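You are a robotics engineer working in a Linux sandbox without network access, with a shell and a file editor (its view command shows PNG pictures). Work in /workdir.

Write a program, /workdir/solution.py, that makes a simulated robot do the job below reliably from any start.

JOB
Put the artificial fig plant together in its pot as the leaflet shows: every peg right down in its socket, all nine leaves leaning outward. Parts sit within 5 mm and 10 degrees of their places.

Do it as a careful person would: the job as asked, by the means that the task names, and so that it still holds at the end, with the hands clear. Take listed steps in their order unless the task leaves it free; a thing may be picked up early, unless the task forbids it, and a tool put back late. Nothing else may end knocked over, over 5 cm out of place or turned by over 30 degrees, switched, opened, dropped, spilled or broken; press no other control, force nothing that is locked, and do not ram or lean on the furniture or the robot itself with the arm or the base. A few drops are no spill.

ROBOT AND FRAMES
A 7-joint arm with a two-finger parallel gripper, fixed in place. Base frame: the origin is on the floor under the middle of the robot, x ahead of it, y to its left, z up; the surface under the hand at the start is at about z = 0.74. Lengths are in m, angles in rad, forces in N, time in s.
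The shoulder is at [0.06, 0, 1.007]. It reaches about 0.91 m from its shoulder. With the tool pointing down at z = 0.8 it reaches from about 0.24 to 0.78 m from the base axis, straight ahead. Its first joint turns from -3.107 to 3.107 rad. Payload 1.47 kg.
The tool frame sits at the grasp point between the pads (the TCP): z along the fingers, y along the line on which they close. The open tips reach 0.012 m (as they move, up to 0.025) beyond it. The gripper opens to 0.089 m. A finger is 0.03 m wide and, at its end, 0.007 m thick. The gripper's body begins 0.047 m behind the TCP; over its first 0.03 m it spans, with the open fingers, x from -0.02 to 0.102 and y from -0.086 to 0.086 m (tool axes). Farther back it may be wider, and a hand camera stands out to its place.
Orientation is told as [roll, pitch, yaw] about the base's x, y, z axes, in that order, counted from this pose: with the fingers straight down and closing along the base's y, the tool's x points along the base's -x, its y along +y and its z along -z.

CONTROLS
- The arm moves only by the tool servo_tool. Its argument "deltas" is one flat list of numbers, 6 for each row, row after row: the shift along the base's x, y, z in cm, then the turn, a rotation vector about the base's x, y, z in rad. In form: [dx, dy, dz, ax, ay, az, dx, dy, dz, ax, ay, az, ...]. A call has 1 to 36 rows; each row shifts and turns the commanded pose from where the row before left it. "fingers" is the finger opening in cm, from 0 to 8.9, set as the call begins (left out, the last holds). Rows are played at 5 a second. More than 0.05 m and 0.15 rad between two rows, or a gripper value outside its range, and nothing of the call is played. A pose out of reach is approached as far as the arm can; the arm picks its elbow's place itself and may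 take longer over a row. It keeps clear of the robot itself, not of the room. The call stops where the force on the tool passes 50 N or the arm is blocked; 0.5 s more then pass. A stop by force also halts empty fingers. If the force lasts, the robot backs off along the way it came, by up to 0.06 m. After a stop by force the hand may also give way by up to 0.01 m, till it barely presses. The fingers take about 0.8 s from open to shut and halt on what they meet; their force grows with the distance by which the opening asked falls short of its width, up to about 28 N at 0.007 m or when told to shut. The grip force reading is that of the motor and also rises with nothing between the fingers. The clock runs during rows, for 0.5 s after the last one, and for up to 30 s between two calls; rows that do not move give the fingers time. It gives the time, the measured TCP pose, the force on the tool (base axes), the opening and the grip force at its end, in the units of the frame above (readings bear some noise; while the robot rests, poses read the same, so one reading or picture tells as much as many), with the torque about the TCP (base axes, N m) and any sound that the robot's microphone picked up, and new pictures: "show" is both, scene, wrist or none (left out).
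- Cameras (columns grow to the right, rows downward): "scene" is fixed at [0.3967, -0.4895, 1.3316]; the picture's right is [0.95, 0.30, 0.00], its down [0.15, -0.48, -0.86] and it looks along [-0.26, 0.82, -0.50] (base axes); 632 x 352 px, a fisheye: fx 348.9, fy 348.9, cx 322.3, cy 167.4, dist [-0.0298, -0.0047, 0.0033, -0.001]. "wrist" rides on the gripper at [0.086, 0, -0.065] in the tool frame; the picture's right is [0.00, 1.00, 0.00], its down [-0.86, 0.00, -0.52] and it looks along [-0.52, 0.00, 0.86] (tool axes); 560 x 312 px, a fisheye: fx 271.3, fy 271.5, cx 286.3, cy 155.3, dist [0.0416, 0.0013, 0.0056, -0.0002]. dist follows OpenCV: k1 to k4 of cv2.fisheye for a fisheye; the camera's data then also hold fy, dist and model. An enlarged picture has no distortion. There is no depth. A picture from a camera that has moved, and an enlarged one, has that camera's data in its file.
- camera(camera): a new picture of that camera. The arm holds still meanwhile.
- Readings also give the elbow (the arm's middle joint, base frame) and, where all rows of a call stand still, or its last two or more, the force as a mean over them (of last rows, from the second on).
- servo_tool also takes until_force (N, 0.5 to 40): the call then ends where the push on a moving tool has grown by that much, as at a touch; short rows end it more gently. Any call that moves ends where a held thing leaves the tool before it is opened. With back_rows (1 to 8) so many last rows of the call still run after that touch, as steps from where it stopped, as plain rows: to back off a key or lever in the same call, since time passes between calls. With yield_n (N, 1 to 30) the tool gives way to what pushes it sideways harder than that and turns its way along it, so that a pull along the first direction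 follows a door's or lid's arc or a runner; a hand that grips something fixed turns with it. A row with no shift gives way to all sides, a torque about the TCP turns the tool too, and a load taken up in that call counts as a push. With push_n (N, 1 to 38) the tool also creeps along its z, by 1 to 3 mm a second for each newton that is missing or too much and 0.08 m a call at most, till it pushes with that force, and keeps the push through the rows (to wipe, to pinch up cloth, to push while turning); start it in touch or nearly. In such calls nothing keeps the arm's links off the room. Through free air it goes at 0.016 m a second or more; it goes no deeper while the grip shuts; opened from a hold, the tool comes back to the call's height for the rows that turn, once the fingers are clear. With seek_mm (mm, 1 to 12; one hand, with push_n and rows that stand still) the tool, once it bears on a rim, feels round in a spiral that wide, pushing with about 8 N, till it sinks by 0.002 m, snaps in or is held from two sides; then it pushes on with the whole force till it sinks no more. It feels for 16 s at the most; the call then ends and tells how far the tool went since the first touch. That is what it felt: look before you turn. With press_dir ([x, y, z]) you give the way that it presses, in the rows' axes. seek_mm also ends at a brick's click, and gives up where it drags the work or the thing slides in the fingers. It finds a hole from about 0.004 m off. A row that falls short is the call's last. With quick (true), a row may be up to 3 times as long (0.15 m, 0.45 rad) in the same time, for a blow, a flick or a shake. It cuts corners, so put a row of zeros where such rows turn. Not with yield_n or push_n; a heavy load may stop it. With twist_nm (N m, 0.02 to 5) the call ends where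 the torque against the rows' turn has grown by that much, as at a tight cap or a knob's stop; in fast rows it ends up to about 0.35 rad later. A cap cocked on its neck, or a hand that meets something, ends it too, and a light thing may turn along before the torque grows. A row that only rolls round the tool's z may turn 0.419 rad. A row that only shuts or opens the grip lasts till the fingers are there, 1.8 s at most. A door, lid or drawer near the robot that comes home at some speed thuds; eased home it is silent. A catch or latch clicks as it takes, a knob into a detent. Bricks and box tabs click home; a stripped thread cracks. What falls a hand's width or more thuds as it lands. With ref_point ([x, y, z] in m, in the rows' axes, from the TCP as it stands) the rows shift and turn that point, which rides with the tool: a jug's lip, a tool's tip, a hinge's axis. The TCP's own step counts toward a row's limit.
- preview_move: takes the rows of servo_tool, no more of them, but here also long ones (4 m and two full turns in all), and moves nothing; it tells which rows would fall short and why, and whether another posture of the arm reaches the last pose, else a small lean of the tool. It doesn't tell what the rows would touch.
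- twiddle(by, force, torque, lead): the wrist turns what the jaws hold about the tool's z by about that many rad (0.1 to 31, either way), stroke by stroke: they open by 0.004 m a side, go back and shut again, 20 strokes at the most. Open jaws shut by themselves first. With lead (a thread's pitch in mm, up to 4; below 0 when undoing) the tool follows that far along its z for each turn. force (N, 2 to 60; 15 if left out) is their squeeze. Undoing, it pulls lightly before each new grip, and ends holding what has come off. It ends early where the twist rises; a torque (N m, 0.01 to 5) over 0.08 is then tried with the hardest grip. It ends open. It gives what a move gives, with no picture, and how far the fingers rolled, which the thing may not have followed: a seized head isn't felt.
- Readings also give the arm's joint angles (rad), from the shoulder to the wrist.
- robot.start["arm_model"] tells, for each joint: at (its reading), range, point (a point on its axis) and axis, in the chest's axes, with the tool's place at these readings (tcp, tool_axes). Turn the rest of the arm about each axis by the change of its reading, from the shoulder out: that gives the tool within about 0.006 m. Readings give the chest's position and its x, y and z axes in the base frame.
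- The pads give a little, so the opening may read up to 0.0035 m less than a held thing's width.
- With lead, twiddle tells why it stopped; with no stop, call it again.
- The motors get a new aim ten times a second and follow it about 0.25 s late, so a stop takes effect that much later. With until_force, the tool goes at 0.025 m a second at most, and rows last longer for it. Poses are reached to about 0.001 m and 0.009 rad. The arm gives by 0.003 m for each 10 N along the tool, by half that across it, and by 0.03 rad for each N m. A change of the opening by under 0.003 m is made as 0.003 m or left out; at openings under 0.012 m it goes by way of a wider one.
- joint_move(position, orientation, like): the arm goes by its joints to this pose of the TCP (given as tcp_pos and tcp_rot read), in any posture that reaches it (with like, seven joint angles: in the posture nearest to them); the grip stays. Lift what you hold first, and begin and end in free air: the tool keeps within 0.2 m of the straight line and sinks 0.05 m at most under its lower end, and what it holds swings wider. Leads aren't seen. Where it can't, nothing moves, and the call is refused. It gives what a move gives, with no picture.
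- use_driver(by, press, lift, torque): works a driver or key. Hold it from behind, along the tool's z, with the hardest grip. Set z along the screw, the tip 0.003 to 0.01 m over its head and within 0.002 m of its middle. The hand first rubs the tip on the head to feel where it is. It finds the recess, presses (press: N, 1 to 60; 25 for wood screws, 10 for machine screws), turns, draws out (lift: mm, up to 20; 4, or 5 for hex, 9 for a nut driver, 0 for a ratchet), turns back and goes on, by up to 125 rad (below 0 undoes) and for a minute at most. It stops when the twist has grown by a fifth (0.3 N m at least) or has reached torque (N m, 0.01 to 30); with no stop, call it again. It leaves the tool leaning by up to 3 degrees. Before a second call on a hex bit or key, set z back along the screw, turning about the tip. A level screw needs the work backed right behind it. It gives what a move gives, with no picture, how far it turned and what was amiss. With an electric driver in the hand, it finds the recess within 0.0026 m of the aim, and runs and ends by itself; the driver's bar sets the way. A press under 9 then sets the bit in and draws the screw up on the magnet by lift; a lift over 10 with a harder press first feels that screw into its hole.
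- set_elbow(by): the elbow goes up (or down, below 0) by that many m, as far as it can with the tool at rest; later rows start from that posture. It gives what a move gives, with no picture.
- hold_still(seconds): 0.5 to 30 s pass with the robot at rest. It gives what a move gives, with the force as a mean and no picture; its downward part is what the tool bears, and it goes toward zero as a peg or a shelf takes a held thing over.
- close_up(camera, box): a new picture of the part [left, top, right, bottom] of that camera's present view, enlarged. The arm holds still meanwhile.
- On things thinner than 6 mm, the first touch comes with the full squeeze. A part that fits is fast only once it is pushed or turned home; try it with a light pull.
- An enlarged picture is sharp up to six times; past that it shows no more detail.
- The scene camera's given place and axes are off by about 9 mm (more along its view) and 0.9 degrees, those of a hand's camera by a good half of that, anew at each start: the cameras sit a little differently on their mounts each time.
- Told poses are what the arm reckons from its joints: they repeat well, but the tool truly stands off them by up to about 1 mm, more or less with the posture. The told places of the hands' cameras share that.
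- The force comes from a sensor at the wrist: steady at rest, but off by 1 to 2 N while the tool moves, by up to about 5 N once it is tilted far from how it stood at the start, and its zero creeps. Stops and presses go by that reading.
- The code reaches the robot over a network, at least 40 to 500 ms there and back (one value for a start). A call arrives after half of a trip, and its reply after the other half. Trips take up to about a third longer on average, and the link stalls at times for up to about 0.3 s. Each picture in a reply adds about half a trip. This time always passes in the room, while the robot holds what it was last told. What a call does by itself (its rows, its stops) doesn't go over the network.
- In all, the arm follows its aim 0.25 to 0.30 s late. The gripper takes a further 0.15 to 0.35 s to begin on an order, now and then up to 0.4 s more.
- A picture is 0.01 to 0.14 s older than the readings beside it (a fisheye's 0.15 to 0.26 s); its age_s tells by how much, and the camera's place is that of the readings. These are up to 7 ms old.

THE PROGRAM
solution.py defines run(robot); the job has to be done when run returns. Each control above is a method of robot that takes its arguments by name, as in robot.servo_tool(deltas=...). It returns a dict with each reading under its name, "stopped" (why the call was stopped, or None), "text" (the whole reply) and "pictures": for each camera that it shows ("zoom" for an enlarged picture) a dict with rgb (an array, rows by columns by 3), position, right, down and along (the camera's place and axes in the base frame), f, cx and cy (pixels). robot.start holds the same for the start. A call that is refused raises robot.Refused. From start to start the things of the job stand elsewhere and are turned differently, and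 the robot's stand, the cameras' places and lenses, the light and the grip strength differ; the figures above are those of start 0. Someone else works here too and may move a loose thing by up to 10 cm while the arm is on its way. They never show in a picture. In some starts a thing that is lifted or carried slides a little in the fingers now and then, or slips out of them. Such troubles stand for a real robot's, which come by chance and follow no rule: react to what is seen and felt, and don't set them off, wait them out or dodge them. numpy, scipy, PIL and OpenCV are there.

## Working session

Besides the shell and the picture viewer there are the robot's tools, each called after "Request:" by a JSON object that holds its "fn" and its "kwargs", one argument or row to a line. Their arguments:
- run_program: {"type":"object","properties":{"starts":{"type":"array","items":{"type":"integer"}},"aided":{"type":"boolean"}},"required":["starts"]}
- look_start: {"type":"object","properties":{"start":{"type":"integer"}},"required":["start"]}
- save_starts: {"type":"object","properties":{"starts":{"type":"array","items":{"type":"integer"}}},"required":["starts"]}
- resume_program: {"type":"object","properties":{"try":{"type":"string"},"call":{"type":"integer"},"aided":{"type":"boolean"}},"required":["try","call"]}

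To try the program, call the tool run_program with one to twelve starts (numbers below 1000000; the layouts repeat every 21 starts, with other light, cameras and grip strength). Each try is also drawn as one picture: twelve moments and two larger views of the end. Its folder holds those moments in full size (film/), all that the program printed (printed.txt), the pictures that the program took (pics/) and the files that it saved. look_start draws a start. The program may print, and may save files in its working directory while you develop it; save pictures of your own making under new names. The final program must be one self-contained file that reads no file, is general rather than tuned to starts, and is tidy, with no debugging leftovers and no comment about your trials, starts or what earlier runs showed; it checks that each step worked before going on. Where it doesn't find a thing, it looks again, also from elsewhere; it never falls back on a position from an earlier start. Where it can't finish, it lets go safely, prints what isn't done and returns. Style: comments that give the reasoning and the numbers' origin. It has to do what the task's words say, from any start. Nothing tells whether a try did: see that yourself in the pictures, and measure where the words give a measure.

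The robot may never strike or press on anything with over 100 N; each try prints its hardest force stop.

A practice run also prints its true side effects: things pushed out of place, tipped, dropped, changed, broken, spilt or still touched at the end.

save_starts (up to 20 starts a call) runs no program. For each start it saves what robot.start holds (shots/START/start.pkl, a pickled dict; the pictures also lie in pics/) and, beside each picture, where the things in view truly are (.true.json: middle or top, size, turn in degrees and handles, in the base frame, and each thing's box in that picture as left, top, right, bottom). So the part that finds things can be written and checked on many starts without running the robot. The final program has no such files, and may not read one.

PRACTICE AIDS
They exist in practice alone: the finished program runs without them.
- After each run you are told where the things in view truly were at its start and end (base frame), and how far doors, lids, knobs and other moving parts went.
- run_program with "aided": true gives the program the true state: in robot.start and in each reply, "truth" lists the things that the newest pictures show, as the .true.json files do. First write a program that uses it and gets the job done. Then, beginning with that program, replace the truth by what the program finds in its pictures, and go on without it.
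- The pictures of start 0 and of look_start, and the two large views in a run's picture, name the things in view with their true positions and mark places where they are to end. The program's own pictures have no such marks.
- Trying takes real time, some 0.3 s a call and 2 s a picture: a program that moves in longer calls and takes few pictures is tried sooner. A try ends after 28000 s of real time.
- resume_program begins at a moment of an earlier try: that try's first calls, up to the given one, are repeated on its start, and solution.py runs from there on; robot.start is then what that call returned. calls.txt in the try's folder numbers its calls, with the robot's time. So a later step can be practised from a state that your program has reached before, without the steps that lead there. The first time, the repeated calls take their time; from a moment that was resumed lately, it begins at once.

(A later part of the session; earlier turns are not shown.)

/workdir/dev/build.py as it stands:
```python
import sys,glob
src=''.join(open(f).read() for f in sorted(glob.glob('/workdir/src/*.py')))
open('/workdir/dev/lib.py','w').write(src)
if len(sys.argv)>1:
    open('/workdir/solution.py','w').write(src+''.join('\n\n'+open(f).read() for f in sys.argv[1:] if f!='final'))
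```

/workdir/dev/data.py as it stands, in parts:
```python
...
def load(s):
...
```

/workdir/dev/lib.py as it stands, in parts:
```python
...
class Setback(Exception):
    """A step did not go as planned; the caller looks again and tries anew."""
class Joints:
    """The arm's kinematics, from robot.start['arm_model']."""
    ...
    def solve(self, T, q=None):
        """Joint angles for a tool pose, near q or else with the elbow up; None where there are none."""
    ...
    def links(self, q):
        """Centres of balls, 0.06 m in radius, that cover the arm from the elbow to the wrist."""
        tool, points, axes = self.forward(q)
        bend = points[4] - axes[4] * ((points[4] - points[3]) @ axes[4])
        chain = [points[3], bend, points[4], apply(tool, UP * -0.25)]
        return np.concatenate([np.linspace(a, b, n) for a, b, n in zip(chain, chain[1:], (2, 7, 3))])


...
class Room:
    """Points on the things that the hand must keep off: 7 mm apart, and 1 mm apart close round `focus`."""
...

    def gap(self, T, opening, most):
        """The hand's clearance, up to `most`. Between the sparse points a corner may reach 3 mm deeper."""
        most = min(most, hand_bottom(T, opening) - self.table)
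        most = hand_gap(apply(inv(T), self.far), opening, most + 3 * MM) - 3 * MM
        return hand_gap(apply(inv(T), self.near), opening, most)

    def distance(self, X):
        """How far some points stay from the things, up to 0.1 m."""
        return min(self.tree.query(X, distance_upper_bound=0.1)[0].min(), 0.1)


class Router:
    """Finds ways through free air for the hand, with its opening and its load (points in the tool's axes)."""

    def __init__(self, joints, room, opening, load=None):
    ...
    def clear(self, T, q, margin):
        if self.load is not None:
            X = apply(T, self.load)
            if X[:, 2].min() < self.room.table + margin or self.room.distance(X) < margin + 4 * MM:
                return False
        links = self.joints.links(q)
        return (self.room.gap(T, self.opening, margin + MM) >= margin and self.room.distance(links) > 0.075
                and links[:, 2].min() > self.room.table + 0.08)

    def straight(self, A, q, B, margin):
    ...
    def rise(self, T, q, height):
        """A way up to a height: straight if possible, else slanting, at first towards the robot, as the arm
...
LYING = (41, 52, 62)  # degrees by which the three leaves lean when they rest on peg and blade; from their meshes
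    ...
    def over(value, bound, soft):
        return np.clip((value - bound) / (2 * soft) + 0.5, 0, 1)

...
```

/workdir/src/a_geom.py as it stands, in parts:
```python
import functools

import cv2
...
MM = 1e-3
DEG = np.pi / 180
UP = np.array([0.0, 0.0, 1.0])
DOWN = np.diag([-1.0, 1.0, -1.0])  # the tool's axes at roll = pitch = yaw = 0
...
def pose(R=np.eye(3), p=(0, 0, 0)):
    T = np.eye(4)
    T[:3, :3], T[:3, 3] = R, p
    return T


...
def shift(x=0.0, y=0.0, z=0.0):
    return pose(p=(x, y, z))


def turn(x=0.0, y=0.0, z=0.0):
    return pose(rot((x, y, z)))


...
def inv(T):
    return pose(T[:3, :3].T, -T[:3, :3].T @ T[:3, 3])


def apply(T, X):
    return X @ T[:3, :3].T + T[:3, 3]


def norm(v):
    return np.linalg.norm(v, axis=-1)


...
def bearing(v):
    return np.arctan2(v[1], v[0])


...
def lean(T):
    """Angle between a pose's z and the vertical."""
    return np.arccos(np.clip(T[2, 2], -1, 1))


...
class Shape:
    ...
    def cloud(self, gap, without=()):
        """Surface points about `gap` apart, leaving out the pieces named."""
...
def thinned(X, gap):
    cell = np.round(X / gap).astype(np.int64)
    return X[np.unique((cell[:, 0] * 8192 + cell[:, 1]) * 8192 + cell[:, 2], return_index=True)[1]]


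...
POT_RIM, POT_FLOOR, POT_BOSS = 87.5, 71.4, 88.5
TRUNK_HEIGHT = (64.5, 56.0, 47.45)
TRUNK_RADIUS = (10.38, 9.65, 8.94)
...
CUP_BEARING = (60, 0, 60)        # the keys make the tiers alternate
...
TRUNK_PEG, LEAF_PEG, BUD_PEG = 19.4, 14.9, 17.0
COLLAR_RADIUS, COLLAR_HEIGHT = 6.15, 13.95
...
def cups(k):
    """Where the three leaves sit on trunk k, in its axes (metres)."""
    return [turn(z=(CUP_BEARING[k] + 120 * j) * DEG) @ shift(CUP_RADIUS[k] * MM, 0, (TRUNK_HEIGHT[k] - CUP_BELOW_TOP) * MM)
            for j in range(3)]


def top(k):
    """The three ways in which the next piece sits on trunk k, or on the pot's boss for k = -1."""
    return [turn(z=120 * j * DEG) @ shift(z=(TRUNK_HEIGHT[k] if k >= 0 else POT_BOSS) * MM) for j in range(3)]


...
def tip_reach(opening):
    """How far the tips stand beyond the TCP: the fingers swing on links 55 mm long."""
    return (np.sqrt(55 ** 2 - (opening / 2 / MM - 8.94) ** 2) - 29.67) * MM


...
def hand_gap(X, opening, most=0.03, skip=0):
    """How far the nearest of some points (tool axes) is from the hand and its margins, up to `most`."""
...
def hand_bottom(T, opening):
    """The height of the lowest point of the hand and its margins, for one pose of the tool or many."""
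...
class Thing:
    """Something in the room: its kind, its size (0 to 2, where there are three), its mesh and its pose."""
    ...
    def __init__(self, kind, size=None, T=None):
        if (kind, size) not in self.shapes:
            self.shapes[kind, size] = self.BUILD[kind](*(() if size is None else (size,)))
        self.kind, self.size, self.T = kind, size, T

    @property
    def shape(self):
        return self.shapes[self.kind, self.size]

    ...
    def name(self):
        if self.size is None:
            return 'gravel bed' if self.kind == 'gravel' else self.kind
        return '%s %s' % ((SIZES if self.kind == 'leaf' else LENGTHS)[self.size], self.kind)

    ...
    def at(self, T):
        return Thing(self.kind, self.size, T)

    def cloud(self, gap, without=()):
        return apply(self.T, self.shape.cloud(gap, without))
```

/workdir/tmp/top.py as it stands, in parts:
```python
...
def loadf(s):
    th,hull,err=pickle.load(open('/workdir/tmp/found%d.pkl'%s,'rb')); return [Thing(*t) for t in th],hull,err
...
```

View /workdir/tmp/b.png

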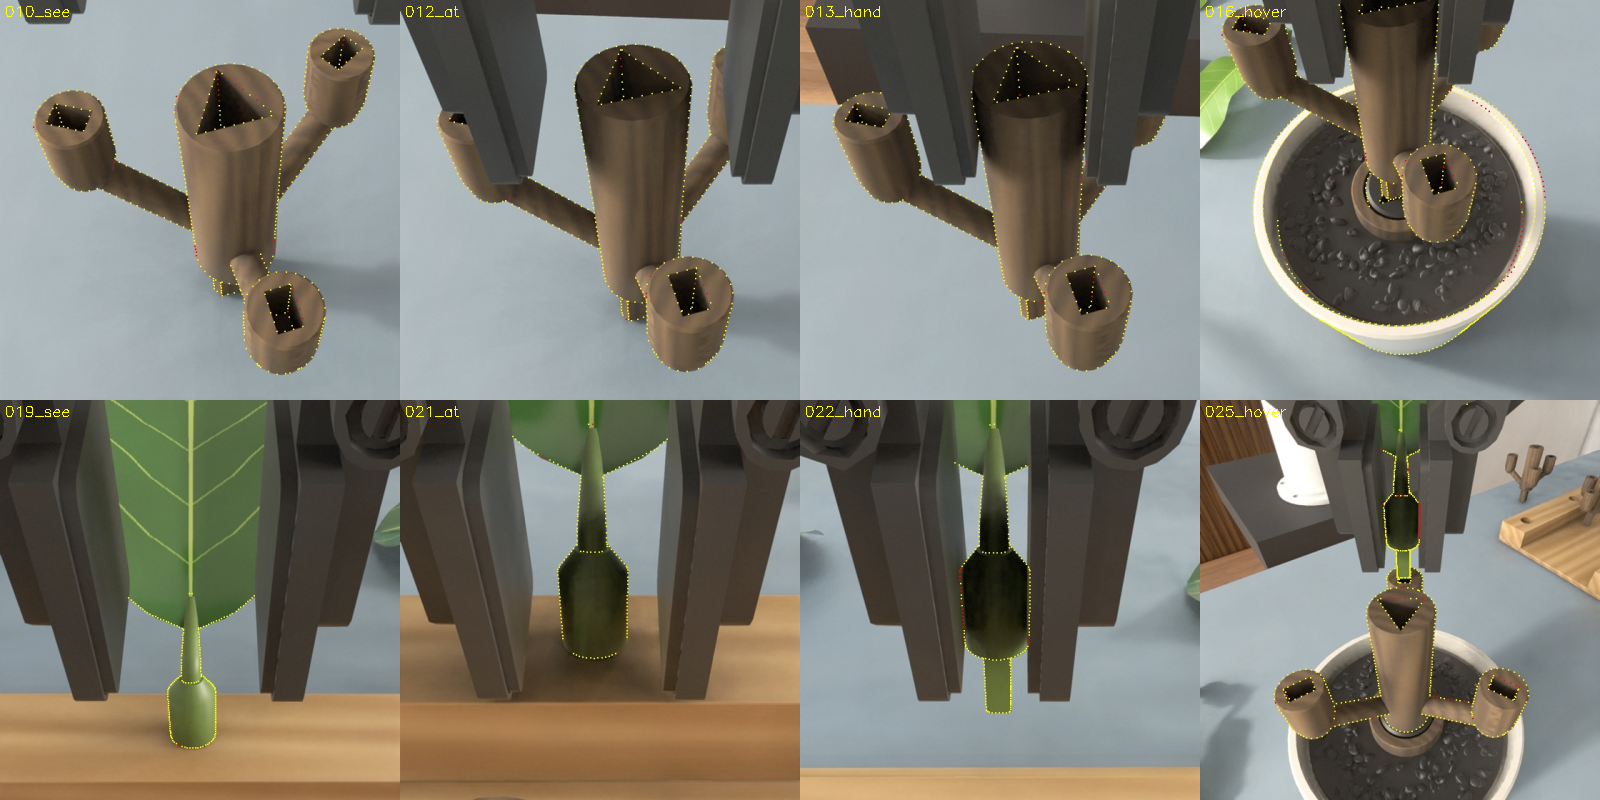

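View /workdir/tmp/a.png

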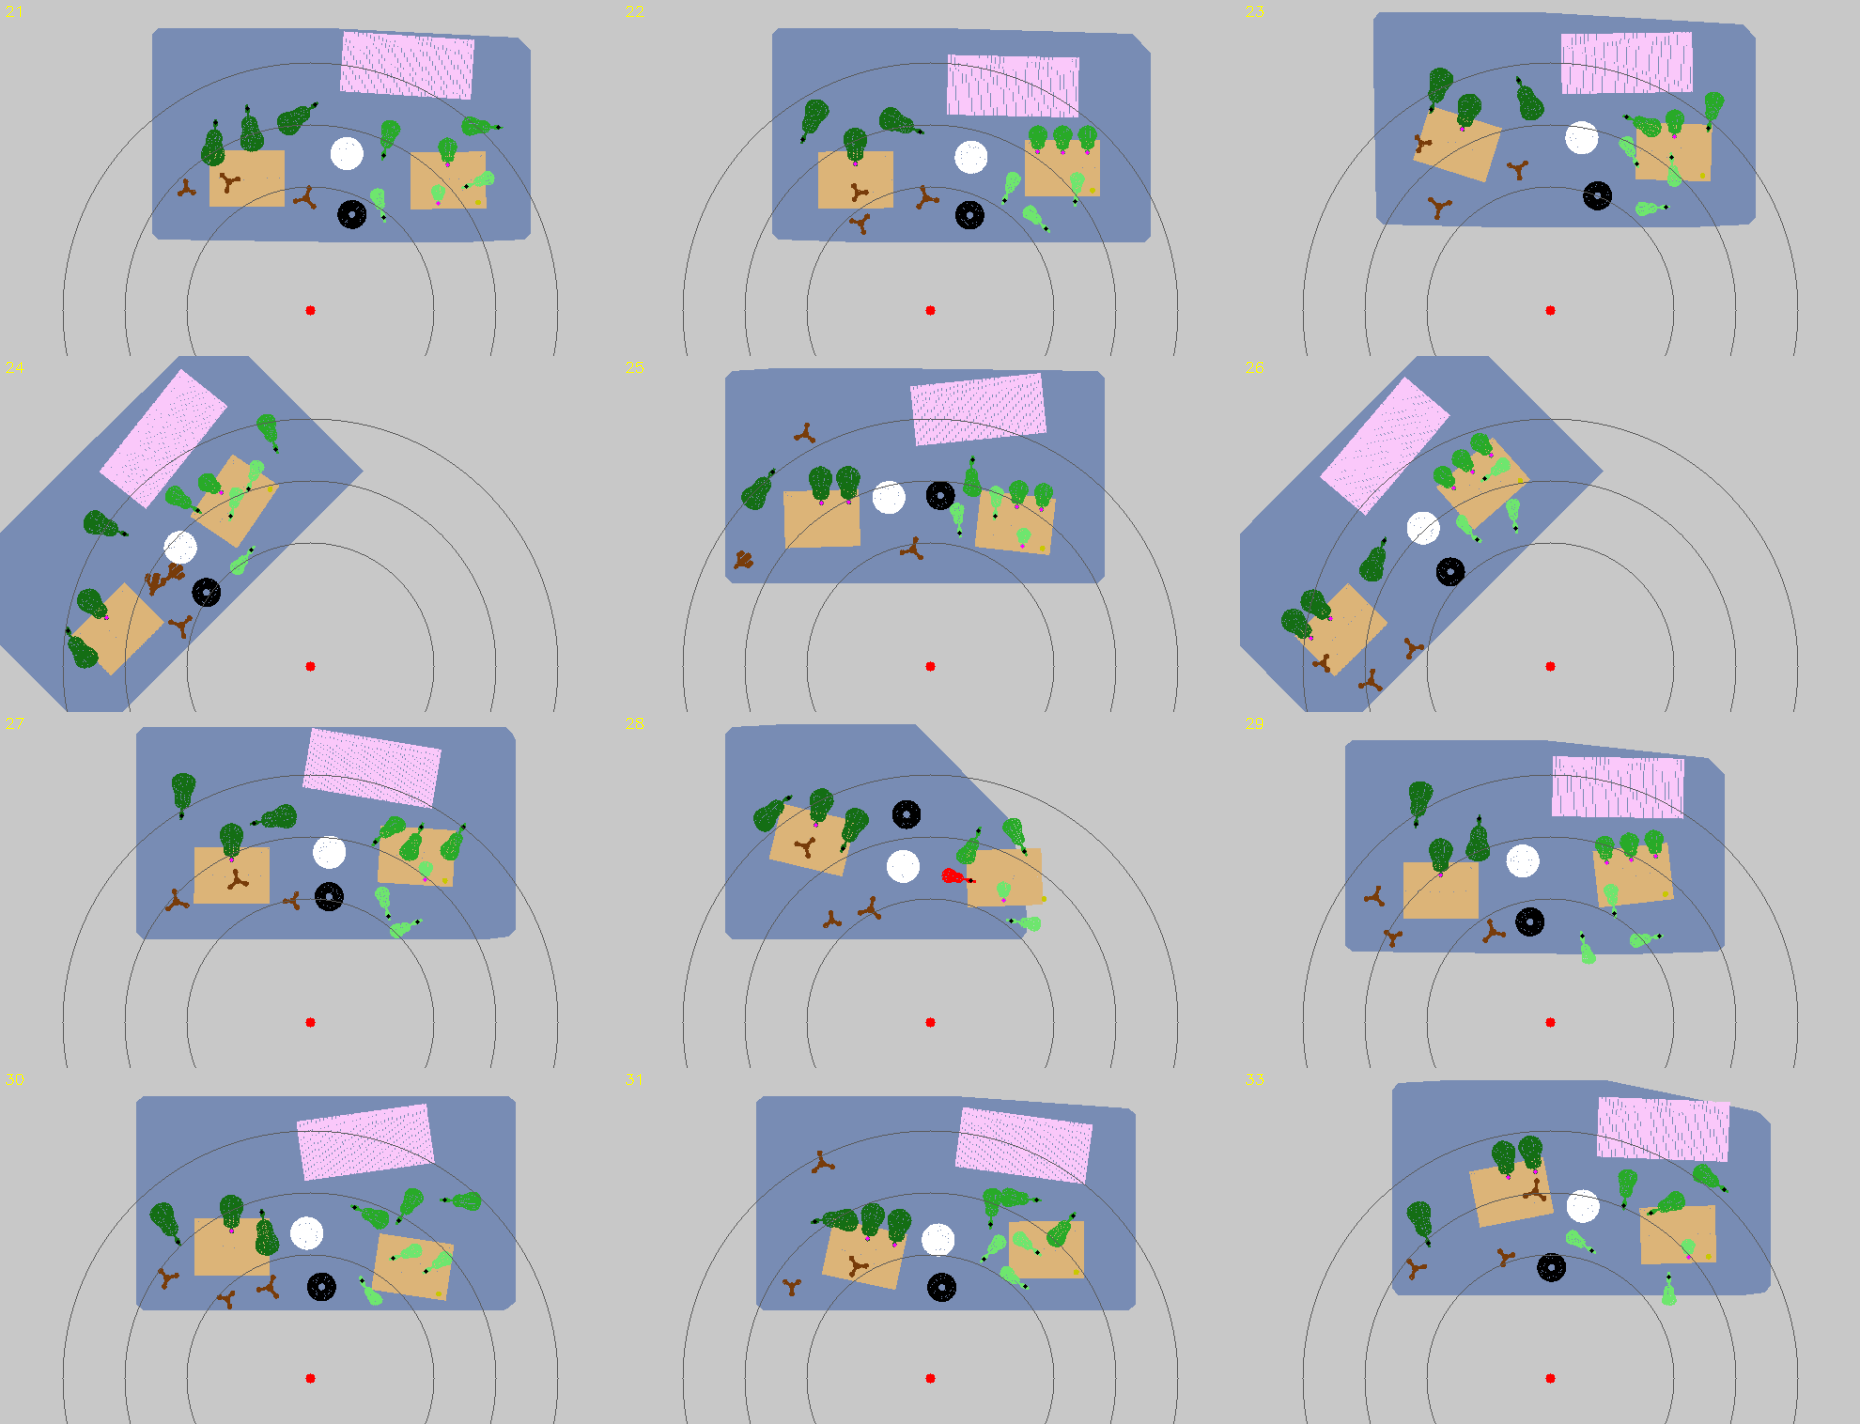

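```bash
cd /workdir && cat > tmp/r1.py <<'E'
exec(open('dev/lib.py').read())
for k in range(3):
    t=Thing('trunk',k); C=t.shape.corners; B=turn(z=-(CUP_BEARING[k]+60)*DEG); com=np.array([0,0,TRUNK_HEIGHT[k]*0.45*MM])
    a=np.arange(40,150,0.5); h=np.array([apply(turn(y=x*DEG)@B,com)[2]-apply(turn(y=x*DEG)@B,C)[:,2].min() for x in a])
    print(k,[(a[i],round(h[i]/MM,1)) for i in range(1,len(a)-1) if (h[i]-h[i-1])*(h[i+1]-h[i])<0])
import pickle
st=pickle.load(open('shots/0/start.pkl','rb')); print(np.round(st['arm_model']['range'],2).tolist())
E
python tmp/r1.py
cat > src/f_plan.py <<'E'


# ---------------------------------------------------------------- choosing grasps

STANDOFF = 45 * MM  # the last stretch, over which the open hand moves along its own axis


def handle(part):
    """The round stretch of a part that the pads pinch: its ends along z and its diameter, in mm."""
    if part.kind == 'trunk':
        return 0, TRUNK_HEIGHT[part.size], 2 * TRUNK_RADIUS[part.size] - 0.2
    return dict(leaf=(0, COLLAR_HEIGHT, 2 * COLLAR_RADIUS), gravel=(6, 15.64, 34.1), bud=(20, 32, 14.7))[part.kind]


def tight(gap, wanted, least):
    """The cost of a clearance: none from `wanted` up, and endless under `least` (mm)."""
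    gap = np.asarray(gap) / MM
    return np.where(gap < least, np.inf, 2 * (np.maximum(wanted - gap, 0) / wanted) ** 2)


class Grasp:
    """A way to hold a part. G is the tool's pose in the part's axes; with a `final` one it can go into the plant."""

    def __init__(self, part, G, cost, final):
        self.G, self.cost, self.final, self.shape = G, cost, final, part.shape
        self.width = handle(part)[2] * MM
        self.opening = self.width + dict(leaf=8, bud=9, trunk=11, gravel=15)[part.kind] * MM
        self.release = self.width + dict(leaf=5, bud=6, trunk=8, gravel=10)[part.kind] * MM

    @functools.cached_property
    def own_cost(self):
        """The cost of how near the hand comes to the rest of the part."""
        X = apply(inv(self.G), self.shape.cloud(MM, (0,)))
        gap = hand_gap(X, self.width, 3 * MM)
        for back in np.linspace(0, STANDOFF, 6):
            if gap > -MM:
                gap = hand_gap(X + UP * back, self.opening, gap)
        return tight(gap, 2.5, -0.3)


@functools.lru_cache(maxsize=None)
def grasps(kind, size):
    """All grasps to be tried: the pads close across the handle from any side (spin), with the tool at any
    angle to its axis (pitch) and the handle off the pads' middle (aside). The tips go just so deep that
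    `bite` mm of the handle would still lie on the pads if they were `spare` mm short."""
    part, found = Thing(kind, size), []
    low, high, width = handle(part)
    if kind == 'leaf':  # in the plant only the side away from the blade is free, and the trunk is close
        families = [(9, range(-30, 31, 15), range(10, 56, 5), range(-7, 4, 2), bite, 2, cost, True)
                    for bite, cost in ((4.7, 0), (3, 0.8))]
        families += [(7, range(0, 360, 15), range(-180, 180, 15), (-6, 0, 6), 5, 2.5, 0, False)]
    elif kind == 'trunk':
        families = [(high - below, range(0, 360, 15), range(-140, 141, 10), (0,), 8, 3.5, below / 60, True)
                    for below in (7, 18, 30)]
    elif kind == 'bud':
        families = [(26, range(0, 360, 20), range(-100, 101, 10), (-9, -5, 0, 5, 9), 7, 2.5, 0, True)]
    else:
        families = [(11.5, range(0, 360, 15), (-10, 0, 10), (0,), 4.2, 2, 0, True)]
    for middle, spins, pitches, asides, bite, spare, cost, final in families:
        along = np.arange(low, high, 0.1) - middle
        for pitch, aside in itertools.product(pitches, asides):
            x, z = aside + along * np.sin(pitch * DEG), -along * np.cos(pitch * DEG)
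            # Each point of the axis lies on the pad (29.4 wide, corners rounded by 2.8) from some depth on.
            outside = np.maximum(np.abs(x) - 11.9, 0)
            needed = np.sort((z + 4.15 - np.sqrt(np.maximum(2.8 ** 2 - outside ** 2, 0)))[outside < 2.8])
            if len(needed) > bite / 0.1:
                tool = turn(y=-pitch * DEG) @ pose(DOWN) @ shift(
                    -aside * MM, 0, (needed[int(bite / 0.1)] + spare) * MM - tip_reach(width * MM))
                found += [Grasp(part, shift(z=middle * MM) @ turn(z=spin * DEG) @ tool,
                                cost + (aside / 16) ** 2 + (final and kind == 'leaf') * (spin / 45) ** 2, final)
                          for spin in spins]
    return found


def way_out(part):
    """The direction in which a part is lifted: along its peg if it stands, as that may be in a socket."""
    return part.T[:3, 2] if lean(part.T) < 12 * DEG else UP


def rests(part):
    """Attitudes in which a part may be put down with its lowest point at z = 0, each with a cost. A leaf that is
    let go rolled to one side falls on its belly, which is how one on its back is turned over."""
    if part.kind == 'leaf':
        tilts = [(turn(x=roll * DEG) @ turn(y=LYING[part.size] * DEG), (roll / 30) ** 2) for roll in range(-75, 76, 15)]
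    elif part.kind == 'trunk':
        tilts = [(turn(y=TRUNK_LYING[part.size] * DEG) @ turn(z=(120 * j - CUP_BEARING[part.size] - 60) * DEG), 0)
                 for j in range(3)]
    else:
        tilts = [(turn(y=88 * DEG * (part.kind == 'bud')), 0)]
    return [(shift(z=-apply(T, part.shape.corners)[:, 2].min()) @ T, cost) for T, cost in tilts]


Plan = collections.namedtuple('Plan', 'cost part grasp end')


class Planner:
    """Picks a grasp together with the place where the part is let go, at the least cost."""

    def __init__(self, joints, table, edge):
        self.joints, self.table, self.edge = joints, table, edge

    def room(self, part, things):
        return Room(things, self.table, apply(part.T, UP * np.mean(handle(part)[:2]) * MM))

    def slant_cost(self, T, width):
        """The cost of tool poses for their lean and their height over the table."""
        slant = np.arccos(np.clip(-T[..., 2, 2], -1, 1))
        return np.where(slant > 68 * DEG, np.inf, (slant / (45 * DEG)) ** 2 + tight(hand_bottom(T, width) - self.table, 3, 1))

    def station_cost(self, room, T, grasp, opening, way, wanted, least):
        """The cost of the hand at T, where it passes open along its own axis and shut along `way`."""
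        gap = wanted * MM
        for back in np.array([0, 0.1, 0.2, 0.35, 0.55, 0.75, 1]) * STANDOFF:
            gap = room.gap(T @ shift(z=-back), opening, gap, floor=False)
            gap = room.gap(shift(*way * back) @ T, grasp.width, gap, floor=False)
            if gap < least * MM:
                return np.inf
        q = self.joints.solve(T)
        ends = [T @ shift(z=-STANDOFF), shift(*way * STANDOFF) @ T]
        postures = [q] if q is None else [q] + [self.joints.solve(E, q) for E in ends]
        if any(p is None or not room.admits(self.joints.links(p)) for p in postures):
            return np.inf
        spare = min(np.minimum(p - self.joints.low, self.joints.high - p).min() for p in postures)
        stretch = min(p[3] for p in postures)  # the elbow's bend; a stretched arm has little reach left
        return float(tight(gap, wanted, least) + 2 * max(1 - spare / 0.25, 0) + 2 * max(1 - stretch / 0.6, 0))

    def take_cost(self, room, part, grasp):
        T, way = part.T @ grasp.G, way_out(part)
        cost = grasp.own_cost
        if cost < np.inf:
            cost = cost + self.station_cost(room, T, grasp, grasp.opening, way, 4, 0.5)
        if cost < np.inf:  # there must be a way up from there, with the part
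            T = shift(*way * STANDOFF) @ T
            router = Router(self.joints, room, grasp.width, apply(inv(grasp.G), part.shape.cloud(7 * MM)))
            if router.rise(T, self.joints.solve(T), self.table + 0.3) is None:
                return np.inf
        return cost

    def ranked(self, part, choices, ends):
        """Pairs of a grasp and an end (pose, cost), with the costs that are quick to tell, cheapest first."""
        G, width = np.array([g.G for g in choices]), choices[0].width
        first = np.array([g.cost for g in choices]) + self.slant_cost(part.T @ G, width)
        costs = np.array([first + self.slant_cost(E @ G, width) + extra for E, extra in ends])
        for j, i in zip(*np.unravel_index(np.argsort(costs, axis=None), costs.shape)):
            if costs[j, i] < np.inf:
                yield costs[j, i], choices[i], j

    def direct(self, part, things, seats, things_then=None, good=0.0):
        """The best Plan that takes a part to one of its seats in one go, or the first that is `good` enough."""
        best, taking = Plan(8.0, part, None, None), {}
        here = self.room(part, things)
        there = functools.lru_cache()(lambda j: self.room(part.at(seats[j]), things_then or things))
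        choices = [g for g in grasps(part.kind, part.size) if g.final]
        for cost, grasp, j in self.ranked(part, choices, [(S, 0) for S in seats]):
            if cost > best.cost - 0.1 or best.cost < good:
                break
            if cost + taking.get(grasp, grasp.own_cost) < best.cost - 0.1:
                cost += self.station_cost(there(j), seats[j] @ grasp.G, grasp, grasp.release, seats[j][:3, 2], 2.5, -0.3)
                if cost + grasp.own_cost < best.cost and grasp not in taking:
                    taking[grasp] = self.take_cost(here, part, grasp)
                best = min(best, Plan(cost + taking.get(grasp, np.inf), part, grasp, seats[j]), key=lambda p: p.cost)
        return best if best.grasp else None

    def lifts(self, part, things):
        """The best few ways to take a part and put it down anywhere: Plans whose end is only an attitude."""
        ends = [(shift(z=self.table) @ T, cost) for T, cost in rests(part)]
        here, plans, taking = self.room(part, things), [], {}
        for cost, grasp, j in self.ranked(part, grasps(part.kind, part.size), ends):
            if cost > (plans[3].cost if len(plans) > 3 else 12):
                break
            if grasp not in taking:
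                taking[grasp] = self.take_cost(here, part, grasp)
                if taking[grasp] < np.inf:
                    plans = sorted(plans + [Plan(cost + taking[grasp], part, grasp, ends[j][0])], key=lambda p: p.cost)
        return plans[:4]

    def spots(self, part, attitude, things):
        """Poses on the table, turned from an attitude, where a part lies free of all things; best first."""
        cell, low = 5 * MM, self.edge.min(0) - 0.2
        free = np.zeros(np.ceil((self.edge.max(0) + 0.2 - low) / cell).astype(int)[::-1], np.uint8)
        cv2.fillConvexPoly(free, ((self.edge - low) / cell).round().astype(np.int32), 1)
        taken = np.clip((np.concatenate([t.cloud(cell) for t in things])[:, :2] - low) / cell, 0, np.array(free.shape[::-1]) - 1)
        for thing in things:
            if thing.kind == 'leaflet':
                cv2.fillConvexPoly(free, cv2.convexHull(((thing.cloud(cell)[:, :2] - low) / cell).astype(np.int32)), 0)
        free[taken[:, 1].astype(int), taken[:, 0].astype(int)] = 0
        space = ndimage.distance_transform_edt(free) * cell
        places = np.argwhere(space[::4, ::4] > 0.025)[:, ::-1] * 4 * cell + low
        outline = thinned(apply(attitude, part.shape.cloud(cell)) * (1, 1, 0), 2 * cell)
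        options = []
        for yaw in np.arange(0, 360, 30) * DEG:
            X = (places[:, None] + apply(turn(z=yaw), np.r_[[np.zeros(3)], outline])[:, :2] - low) / cell
            room = ndimage.map_coordinates(space, X.T[::-1], order=0)
            merit = np.minimum(room.min(0), 0.035) + 0.4 * np.minimum(room[0], 0.06) \
                - 0.05 * np.abs(norm(places) - 0.52) - 0.01 * norm(places - part.middle[:2])
            options += [(m, p, yaw) for m, p, least in zip(merit, places, room.min(0)) if least > 0.012]
        return [shift(*p) @ turn(z=yaw) @ attitude for _, p, yaw in sorted(options, key=lambda o: -o[0])]

    def drop_cost(self, part, grasp, end, things):
        return self.station_cost(self.room(part.at(end), things), end @ grasp.G, grasp, grasp.opening, UP, 6, 3)
E
python - <<'E'
import re
p='/workdir/src/a_geom.py'; s=open(p).read(); s=s.replace("import functools\n","import collections\nimport functools\nimport itertools\n",1); open(p,'w').write(s)
p='/workdir/src/d_room.py'; s=open(p).read()
s=s.replace('''    def gap(self, T, opening, most):
        """The hand's clearance, up to `most`. Between the sparse points a corner may reach 3 mm deeper."""
        most = min(most, hand_bottom(T, opening) - self.table)
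''','''    def gap(self, T, opening, most, floor=True):
        """The hand's clearance, up to `most`. Between the sparse points a corner may reach 3 mm deeper."""
        if floor:
            most = min(most, hand_bottom(T, opening) - self.table)
''')
s=s.replace('''[0].min(), 0.1)

''','''[0].min(), 0.1)

    def admits(self, links):
        return self.distance(links) > 0.075 and links[:, 2].min() > self.table + 0.08

''',1)
s=s.replace('''        links = self.joints.links(q)
        return (self.room.gap(T, self.opening, margin + MM) >= margin and self.room.distance(links) > 0.075
                and links[:, 2].min() > self.room.table + 0.08)
''','''        return self.room.gap(T, self.opening, margin + MM) >= margin and self.room.admits(self.joints.links(q))
''')
open(p,'w').write(s)
E
```

```text
0 [(np.float64(70.0), np.float64(22.8)), (np.float64(127.0), np.float64(31.3)), (np.float64(132.0), np.float64(31.2))]
1 [(np.float64(65.5), np.float64(21.9)), (np.float64(73.5), np.float64(22.1)), (np.float64(77.5), np.float64(22.1)), (np.float64(88.0), np.float64(22.4)), (np.float64(90.0), np.float64(22.4)), (np.float64(122.5), np.float64(26.5)), (np.float64(128.5), np.float64(26.4))]
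2 [(np.float64(90.0), np.float64(19.9)), (np.float64(115.5), np.float64(22.1)), (np.float64(124.5), np.float64(21.8))]
[[-3.05, 3.05], [-2.02, 2.06], [-3.05, 3.05], [-0.05, 3.16], [-3.05, 3.05], [-1.66, 3.11], [-3.05, 3.05]]
```

```bash
cd /workdir && python - <<'E'
p='/workdir/src/f_plan.py'; s=open(p).read()
s=s.replace('''    elif part.kind == 'trunk':
        tilts = [(turn(y=TRUNK_LYING[part.size] * DEG) @ turn(z=(120 * j - CUP_BEARING[part.size] - 60) * DEG), 0)
                 for j in range(3)]
    else:
        tilts = [(turn(y=88 * DEG * (part.kind == 'bud')), 0)]
''','''    elif part.kind == 'trunk':  # on its peg, or on its peg and two cups at the tilt that its mesh gives
        tilts = [(np.eye(4), 0)] + [(turn(y=(70, 66, 90)[part.size] * DEG)
                                     @ turn(z=(120 * j - CUP_BEARING[part.size] - 60) * DEG), 0.5) for j in range(3)]
    else:
        tilts = [(np.eye(4), 0)]
''')
s=s.replace('''Plan = collections''','''def lies_over(upper, lower):
    """Whether one thing is in the way of another being lifted."""
    if norm(upper.middle - lower.middle) > upper.shape.radius + lower.shape.radius + STANDOFF:
        return False
    A, B = upper.cloud(2.5 * MM), lower.cloud(2.5 * MM)
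    distance, k = cKDTree(A[:, :2]).query(B[:, :2])
    above = (A[k, 2] - B[:, 2])[distance < 2 * MM]
    return len(above) > 3 and above.mean() > 0 and above.min() < STANDOFF


Plan = collections''')
s+='''
    def parking(self, part, grasp, things, usable):
        """Where to put down a held part: if it can be, at a pose of the part that `usable` accepts."""
        ends = [(shift(z=self.table) @ T, cost) for T, cost in rests(part)]
        ends.sort(key=lambda end: end[1] + self.slant_cost(end[0] @ grasp.G, grasp.width))
        fallback = None
        for attitude, _ in ends[:2]:
            tried = 0
            for end in self.spots(part, attitude, things)[:600:3]:
                if self.station_cost(self.room(part.at(end), things), end @ grasp.G, grasp, grasp.opening, UP, 8, 4) < 0.5:
                    fallback = end if fallback is None else fallback
                    if usable(end):
                        return end
                    tried += 1
                    if tried == 15:
                        break
        return fallback
'''
s=s.replace('''
    def drop_cost(self, part, grasp, end, things):
        return self.station_cost(self.room(part.at(end), things), end @ grasp.G, grasp, grasp.opening, UP, 6, 3)
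''','')
open(p,'w').write(s)
E
cat > src/g_plant.py <<'E'


# ---------------------------------------------------------------- the plant and the table

# The leaflet's steps after the first, which is the pot itself.
STEPS = [('gravel', None)] + [step for k in range(3) for step in [('trunk', k)] + [('leaf', k)] * 3] + [('bud', None)]
FIXTURES = [('pot', None), ('holder', None), ('holder', None), ('leaflet', None)]


def peg_length(part):
    return dict(gravel=POT_BOSS - POT_FLOOR, trunk=TRUNK_PEG, leaf=LEAF_PEG, bud=BUD_PEG)[part.kind] * MM


class Plant:
    """The pot and the parts on it, in their order. Each has its `base`, its `seat` there and how it `sits`."""

    def __init__(self, pot):
        self.pot, self.parts = pot, []

    def base(self, part):
        k = {'gravel': -1, 'bud': 2, 'leaf': part.size}.get(part.kind, (part.size or 0) - 1)
        return next((p for p in self.parts if (p.kind, p.size) == ('trunk', k)), self.pot)

    def seats(self, part):
        """The free places for a part, in its base's axes."""
        base = self.base(part)
        if part.kind == 'leaf':
            taken = [p.seat for p in self.parts if p.name == part.name]
            return [S for S in cups(part.size) if not any(np.allclose(S, used) for used in taken)]
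        if part.kind == 'trunk':
            return top(part.size - 1)
        height = POT_FLOOR if part.kind == 'gravel' else TRUNK_HEIGHT[base.size]
        return [shift(z=height * MM) @ turn(z=a * DEG) for a in range(0, 360, 40)]

    def attach(self, part, seat):
        part.base, part.seat = self.base(part), seat
        part.sits = inv(part.base.T) @ part.T
        self.parts.append(part)

    def carry(self, moved):
        """Takes in a new pose of one member: those that sit on it go along."""
        for part in self.parts:
            if part is moved:
                part.sits = inv(part.base.T) @ part.T
            part.T = part.base.T @ part.sits

    def before(self, part):
        """The plant as it will stand when the last part of this kind and size is due."""
        plant = Plant(self.pot)
        plant.parts = list(self.parts)
        last = max(k for k, step in enumerate(STEPS) if step == (part.kind, part.size))
        for step in STEPS[len(self.parts):last]:
            ghost = Thing(*step)
            seat = plant.seats(ghost)[0]
            ghost.T = plant.base(ghost).T @ seat
            plant.attach(ghost, seat)
        return plant

    def places(self, part):
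        """The free places for a part, in the base frame."""
        return [self.base(part).T @ S for S in self.seats(part)]


class Order:
    """Decides which part is moved next: into the plant, or aside first."""
    EASY = 4.5  # a plan that costs more is not used if there is a way round it

    def __init__(self, planner, plant, things):
        self.planner, self.plant, self.things = planner, plant, things
        self.loose = [t for t in things if (t.kind, t.size) in STEPS and t not in plant.parts]

    def without(self, *gone):
        return [t for t in self.things if t not in gone]

    def into_plant(self, part, *gone):
        return self.planner.direct(part, self.without(part, *gone), self.plant.places(part))

    def aside(self, part, *gone):
        return self.planner.lift(part, self.without(part, *gone))

    def later(self, part, T):
        """Whether a part that lies at T can be taken into the plant when its turn comes."""
        plant = self.plant.before(part)
        fixed = [t for t in self.things if t not in self.loose + self.plant.parts + [part]] + plant.parts
        plan = self.planner.direct(part.at(T), fixed, plant.places(part), good=self.EASY)
        return plan is not None and plan.cost < self.EASY

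    def freeing(self, part, depth=2):
        """The plan that sets a part aside, or else a neighbour that is in its way."""
        near = sorted((t for t in self.loose if t is not part and norm(t.middle - part.T[:3, 3]) < 0.2),
                      key=lambda t: norm(t.cloud(7 * MM) - part.T[:3, 3]).min())
        over = [t for t in near if lies_over(t, part)]
        own = self.aside(part)
        if own and (not depth or not over and own.cost < 2 * self.EASY):
            return own
        for other in (over or near[:3]) if depth else ():
            helped = self.aside(part, other)
            if over or helped and (not own or helped.cost < own.cost - 1):
                plan = self.freeing(other, depth - 1)
                if plan:
                    return plan
        return own

    def next(self, kind, size):
        """The next part to take, and whether it goes into the plant."""
        axis = self.plant.pot.T[:2, 3]
        due = sorted((t for t in self.loose if (t.kind, t.size) == (kind, size)), key=lambda t: norm(t.T[:2, 3] - axis))
        plans = [plan for plan in map(self.into_plant, due) if plan]
        ready = [plan for plan in plans if plan.cost < self.EASY and not any(
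            lies_over(t, plan.part) for t in self.loose if t is not plan.part)]
        if ready and kind == 'leaf':
            # Leaves spread over the table, so what they would put out of reach is moved while there is room.
            for part in self.loose:
                if part is not ready[0].part and norm(part.T[:2, 3] - axis) < 0.3 and not part.parked:
                    plan = not self.later(part, part.T) and self.freeing(part)
                    if plan and not plan.part.parked:
                        return plan.part, False
        if ready:
            return ready[0].part, True
        for part in due:
            plan = part.parked < 3 and self.freeing(part)
            if plan and plan.part.parked < 3:
                return plan.part, False
        if plans:
            return min(plans, key=lambda plan: plan.cost).part, True
        raise Setback('no way to take a ' + Thing(kind, size).name)
E
python - <<'E'
p='/workdir/src/f_plan.py'; s=open(p).read()
a=s.index("    def lifts("); b=s.index("    def spots(")
s=s[:a]+'''    def lift(self, part, things):
        """The best Plan that takes a part so that it can be put down again; its end is only an attitude."""
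        best, taking = Plan(16.0, part, None, None), {}
        here, ends = self.room(part, things), [(shift(z=self.table) @ T, cost) for T, cost in rests(part)]
        for cost, grasp, j in self.ranked(part, grasps(part.kind, part.size), ends):
            if cost > best.cost - 0.1:
                break
            if grasp not in taking:
                taking[grasp] = self.take_cost(here, part, grasp)
                best = min(best, Plan(cost + taking[grasp], part, grasp, ends[j][0]), key=lambda p: p.cost)
        return best if best.grasp else None

'''+s[b:]
s=s.replace("def direct(self, part, things, seats, things_then=None, good=0.0)","def direct(self, part, things, seats, good=0.0)").replace("things_then or things","things")
open(p,'w').write(s)
p='/workdir/src/a_geom.py'; s=open(p).read()
s=s.replace("        self.kind, self.size, self.T = kind, size, T\n","        self.kind, self.size, self.T = kind, size, T\n        self.parked = 0  # how often it has been set aside\n")
open(p,'w').write(s)
E
cat > tmp/p1.py <<'E'
import sys,time,pickle,glob; sys.path.insert(0,'/workdir/dev')
sys.argv,ARG=sys.argv[:1],sys.argv[1:]; __name__='x'
exec(open('tmp/top.py').read())
SURV={int(f.split('start')[1].split('/')[0]):f for f in sorted(glob.glob('/workdir/runs/01[0-3]*/survey.pkl'))}
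def desc(p):
    G=p.grasp.G; z=-G[:3,2]; y=G[:3,1]; psi=np.degrees(np.arctan2(-y[0],y[1])); zz=turn(z=-psi*DEG)[:3,:3]@z; beta=np.degrees(np.arctan2(-zz[0],zz[2]))
    return '%.1f(s%d p%d l%d)'%(p.cost,round(psi),round(beta),np.degrees(np.arccos(-(p.part.T@G)[2,2])))
ims=[]
for s in eval(ARG[0]):
    things,hull,err=loadf(s); J=Joints(pickle.load(open(SURV[s],'rb'))['start']); P=Planner(J,0.74,hull[:,0]*MM)
    plant=Plant([t for t in things if t.kind=='pot'][0]); out=[]; t0=time.time(); ex=[]
    try:
      for kind,size in STEPS:
        for k in range(12):
            o=Order(P,plant,things); part,go=o.next(kind,size)
            if go:
                p=o.into_plant(part); seat=inv(plant.base(part).T)@p.end; out.append(part.name[:1]+part.kind[0].upper()+desc(p)); part.T=p.end; plant.attach(part,seat); break
            p=o.aside(part); nat=lambda E: E if part.kind!='leaf' else shift(E[0,3],E[1,3],0.74)@turn(z=bearing(E[:3,:3]@turn(y=-LYING[part.size]*DEG)[:3,0]))@rests(part)[5][0]
            E=P.parking(part,p.grasp,o.without(part),lambda E:o.later(part,nat(E))); out.append('\n   ASIDE '+part.name+str(part.T[:2,3].round(2))+desc(p)+' tilt %d roll %d'%(lean(part.T)/DEG,np.degrees(np.arcsin(E[2,1])))+str(E[:2,3].round(2))+'\n  '); part.T=nat(E); part.parked+=1; ex.append(part.T[:3,3])
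    except Setback as e: out.append('FAIL '+str(e))
    print(s,'%.0fs'%(time.time()-t0),*out,flush=True)
E
python dev/build.py && time python tmp/p1.py "[21,22]"
```

```text
21 256s gG0.6(s-60 p0 l1) lT0.1(s60 p0 l0) 
   ASIDE medium leaf[ 0.5  -0.23]0.2(s180 p-45 l7) tilt 52 roll 0[ 0.46 -0.25]
   
   ASIDE small leaf[ 0.3  -0.24]0.0(s180 p-60 l2) tilt 61 roll 0[ 0.38 -0.25]
   lL0.4(s0 p25 l15) lL0.4(s0 p20 l18) lL0.3(s0 p15 l15) mT0.1(s15 p0 l0) mL0.5(s0 p15 l11) mL1.1(s0 p15 l36) 
   ASIDE medium leaf[ 0.46 -0.25]0.7(s15 p75 l26) tilt 51 roll 0[0.58 0.15]
   mL3.1(s0 p15 l37) sT0.1(s75 p0 l0) sL3.1(s0 p20 l16) 
   ASIDE small leaf[ 0.38 -0.25]0.2(s0 p75 l13) tilt 62 roll 0[ 0.34 -0.27]
   
   ASIDE small leaf[ 0.34 -0.27]0.0(s180 p-60 l1) tilt 62 roll 0[ 0.38 -0.25]
   
   ASIDE small leaf[ 0.4 -0.5]0.1(s180 p-75 l10) tilt 64 roll 0[ 0.28 -0.51]
   
   ASIDE small leaf[ 0.28 -0.51]0.0(s180 p-60 l1) tilt 62 roll 0[ 0.28 -0.51]
   
   ASIDE small leaf[ 0.28 -0.51]0.0(s180 p-60 l1) tilt 62 roll 0[ 0.28 -0.51]
   sL6.2(s0 p10 l52) FAIL no way to take a small leaf
22 267s gG0.9(s-15 p0 l0) lT0.1(s-90 p0 l0) 
   ASIDE small leaf[ 0.36 -0.24]0.0(s180 p-60 l1) tilt 61 roll 0[ 0.44 -0.25]
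   lL0.4(s0 p25 l16) lL0.2(s0 p10 l7) lL0.4(s0 p25 l16) mT0.1(s120 p0 l0) mL0.6(s0 p15 l11) mL0.7(s0 p10 l6) mL1.8(s0 p15 l11) sT0.1(s30 p0 l0) 
   ASIDE small leaf[ 0.44 -0.25]0.4(s15 p75 l19) tilt 62 roll 0[0.46 0.05]
   sL3.8(s0 p20 l42) 
   ASIDE small leaf[ 0.26 -0.37]0.0(s180 p-60 l3) tilt 62 roll 0[ 0.28 -0.43]
   
   ASIDE small leaf[ 0.35 -0.47]0.1(s0 p60 l3) tilt 62 roll 0[ 0.28 -0.51]
   
   ASIDE small leaf[ 0.28 -0.43]0.0(s180 p-60 l1) tilt 62 roll 0[ 0.3  -0.43]
   
   ASIDE small leaf[ 0.3  -0.43]0.0(s180 p-60 l1) tilt 62 roll 0[ 0.3  -0.43]
   
   ASIDE small leaf[ 0.28 -0.51]0.0(s180 p-60 l1) tilt 62 roll 0[ 0.28 -0.51]
   
   ASIDE small leaf[ 0.28 -0.51]0.0(s180 p-60 l1) tilt 62 roll 0[ 0.28 -0.51]
   FAIL no way to take a small leaf
real	8m44.029s
user	8m46.808s
sys	0m0.172s
```

```bash
cd /workdir && cat > tmp/p2.py <<'E'
import sys,time,pickle,glob; sys.path.insert(0,'/workdir/dev')
__name__='x'; exec(open('tmp/top.py').read())
for k in (1,2):
    L=Thing('leaf',k,np.eye(4)); S=cups(k)[0]; tr=Thing('trunk',k,inv(S)).cloud(0.5*MM); tr=tr[(tr[:,2]>-0.012)&(norm(tr)<0.05)]
    own=L.shape.cloud(0.5*MM,(0,)); own=own[own[:,2]<0.07]; T=rests(L)[5][0]; w=0.0123
    for bite in (4.7,3):
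      rows=[]
      for pitch in range(10,56,5):
        best=None
        for aside in np.arange(-10,6,0.5):
            along=np.arange(0,13.95,0.1)-9; x, z = aside + along * np.sin(pitch * DEG), -along * np.cos(pitch * DEG); outside = np.maximum(np.abs(x) - 11.9, 0)
            needed = np.sort((z + 4.15 - np.sqrt(np.maximum(2.8 ** 2 - outside ** 2, 0)))[outside < 2.8]); d=needed[int(bite/0.1)]+2
            G=shift(z=0.009)@turn(y=-pitch*DEG)@pose(DOWN)@shift(-aside*MM,0,d*MM-tip_reach(w))
            a=hand_gap(apply(inv(G),tr),w,0.004)/MM; b=hand_gap(apply(inv(G),own),w,0.004)/MM; c=hand_bottom(T@G,0.02)/MM
            r=(min(a,b),aside,d,a,b,c); best=r if best is None or r>best else best
        rows.append('p%d %.1f u%.1f d%.1f (%.1f %.1f %.1f)'%(pitch,*best))
      print(k,bite,' | '.join(rows))
st=pickle.load(open('shots/0/start.pkl','rb')); J=Joints(st); things,hull,err=loadf(21); P=Planner(J,0.74,hull[:,0]*MM); plant=Plant([t for t in things if t.kind=='pot'][0])
o=Order(P,plant,things); l=[t for t in things if t.name=='small leaf'][0]
import cProfile,pstats
pr=cProfile.Profile(); pr.enable(); print(o.later(l,l.T)); pr.disable(); pstats.Stats(pr).sort_stats('cumtime').print_stats(12)
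E
python tmp/p2.py 2>&1 | cut -c1-420 | grep -v "^$"
```

```text
1 4.7 p10 1.7 u-4.5 d3.2 (1.7 1.7 8.6) | p15 1.7 u-3.0 d3.2 (2.1 1.7 8.3) | p20 2.0 u-2.0 d3.2 (2.0 2.1 8.4) | p25 1.9 u-0.5 d3.2 (2.2 1.9 8.5) | p30 1.9 u0.5 d3.2 (1.9 2.0 9.1) | p35 1.5 u2.0 d3.2 (1.9 1.5 9.7) | p40 1.4 u3.0 d3.2 (1.4 1.4 10.7) | p45 0.7 u4.0 d3.2 (0.7 1.1 11.9) | p50 0.2 u5.5 d3.2 (0.4 0.2 13.2) | p55 -0.9 u5.5 d3.2 (-0.9 0.5 13.4)
1 3 p10 1.7 u-4.5 d1.5 (1.7 1.7 9.9) | p15 1.7 u-3.0 d1.5 (2.1 1.7 9.6) | p20 2.0 u-2.0 d1.6 (2.0 2.1 9.8) | p25 1.9 u-0.5 d1.6 (2.2 1.9 9.9) | p30 1.9 u0.5 d1.7 (1.9 2.0 10.5) | p35 1.5 u2.0 d1.8 (1.9 1.5 11.0) | p40 1.4 u3.0 d1.9 (1.4 1.4 12.0) | p45 0.7 u4.0 d2.0 (0.7 1.1 13.0) | p50 0.2 u5.5 d2.1 (0.4 0.2 14.3) | p55 -0.9 u5.5 d2.3 (-0.9 0.5 14.4)
2 4.7 p10 -0.2 u-3.0 d3.2 (-0.2 0.0 4.0) | p15 0.1 u-1.5 d3.2 (0.2 0.1 3.5) | p20 0.2 u-0.5 d3.2 (0.2 0.5 3.5) | p25 0.4 u1.0 d3.2 (0.5 0.4 3.4) | p30 0.3 u2.0 d3.2 (0.3 0.6 3.9) | p35 0.2 u3.5 d3.2 (0.4 0.2 4.3) | p40 -0.0 u4.5 d3.2 (-0.0 0.1 5.1) | p45 -0.2 u5.5 d3.2 (-0.2 0.0 6.2) | p50 -1.1 u5.5 d3.2 (-1.1 0.5 7.7) | p55 -1.9 u5.5 d3.2 (-1.9 0.8 9.2)
2 3 p10 -0.2 u-3.0 d1.5 (-0.2 0.0 5.1) | p15 0.1 u-1.5 d1.5 (0.2 0.1 4.6) | p20 0.2 u-0.5 d1.6 (0.2 0.5 4.7) | p25 0.4 u1.0 d1.6 (0.5 0.4 4.7) | p30 0.3 u2.0 d1.7 (0.3 0.6 5.1) | p35 0.2 u3.5 d1.8 (0.4 0.2 5.5) | p40 -0.0 u4.5 d1.9 (-0.0 0.1 6.3) | p45 -0.2 u5.5 d2.0 (-0.2 0.0 7.4) | p50 -1.1 u5.5 d2.1 (-1.1 0.5 8.8) | p55 -1.9 u5.5 d2.3 (-1.9 0.8 10.2)
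False
         486277 function calls (486267 primitive calls) in 2.567 seconds
   Ordered by: cumulative time
   List reduced from 212 to 12 due to restriction <12>
   ncalls  tottime  percall  cumtime  percall filename:lineno(function)
        1    0.000    0.000    2.567    2.567 <string>:1394(later)
        1    0.007    0.007    2.565    2.565 <string>:1248(direct)
     4424    1.186    0.000    2.254    0.001 <string>:335(hand_gap)
      424    0.049    0.000    1.671    0.004 <string>:1120(own_cost)
    57512    0.019    0.000    0.959    0.000 {method 'all' of 'numpy.ndarray' objects}
    60851    0.937    0.000    0.937    0.000 {method 'reduce' of 'numpy.ufunc' objects}
      382    0.004    0.000    0.804    0.002 <string>:1210(station_cost)
      788    0.003    0.000    0.783    0.001 <string>:791(gap)
     2077    0.118    0.000    0.118    0.000 <string>:49(apply)
```

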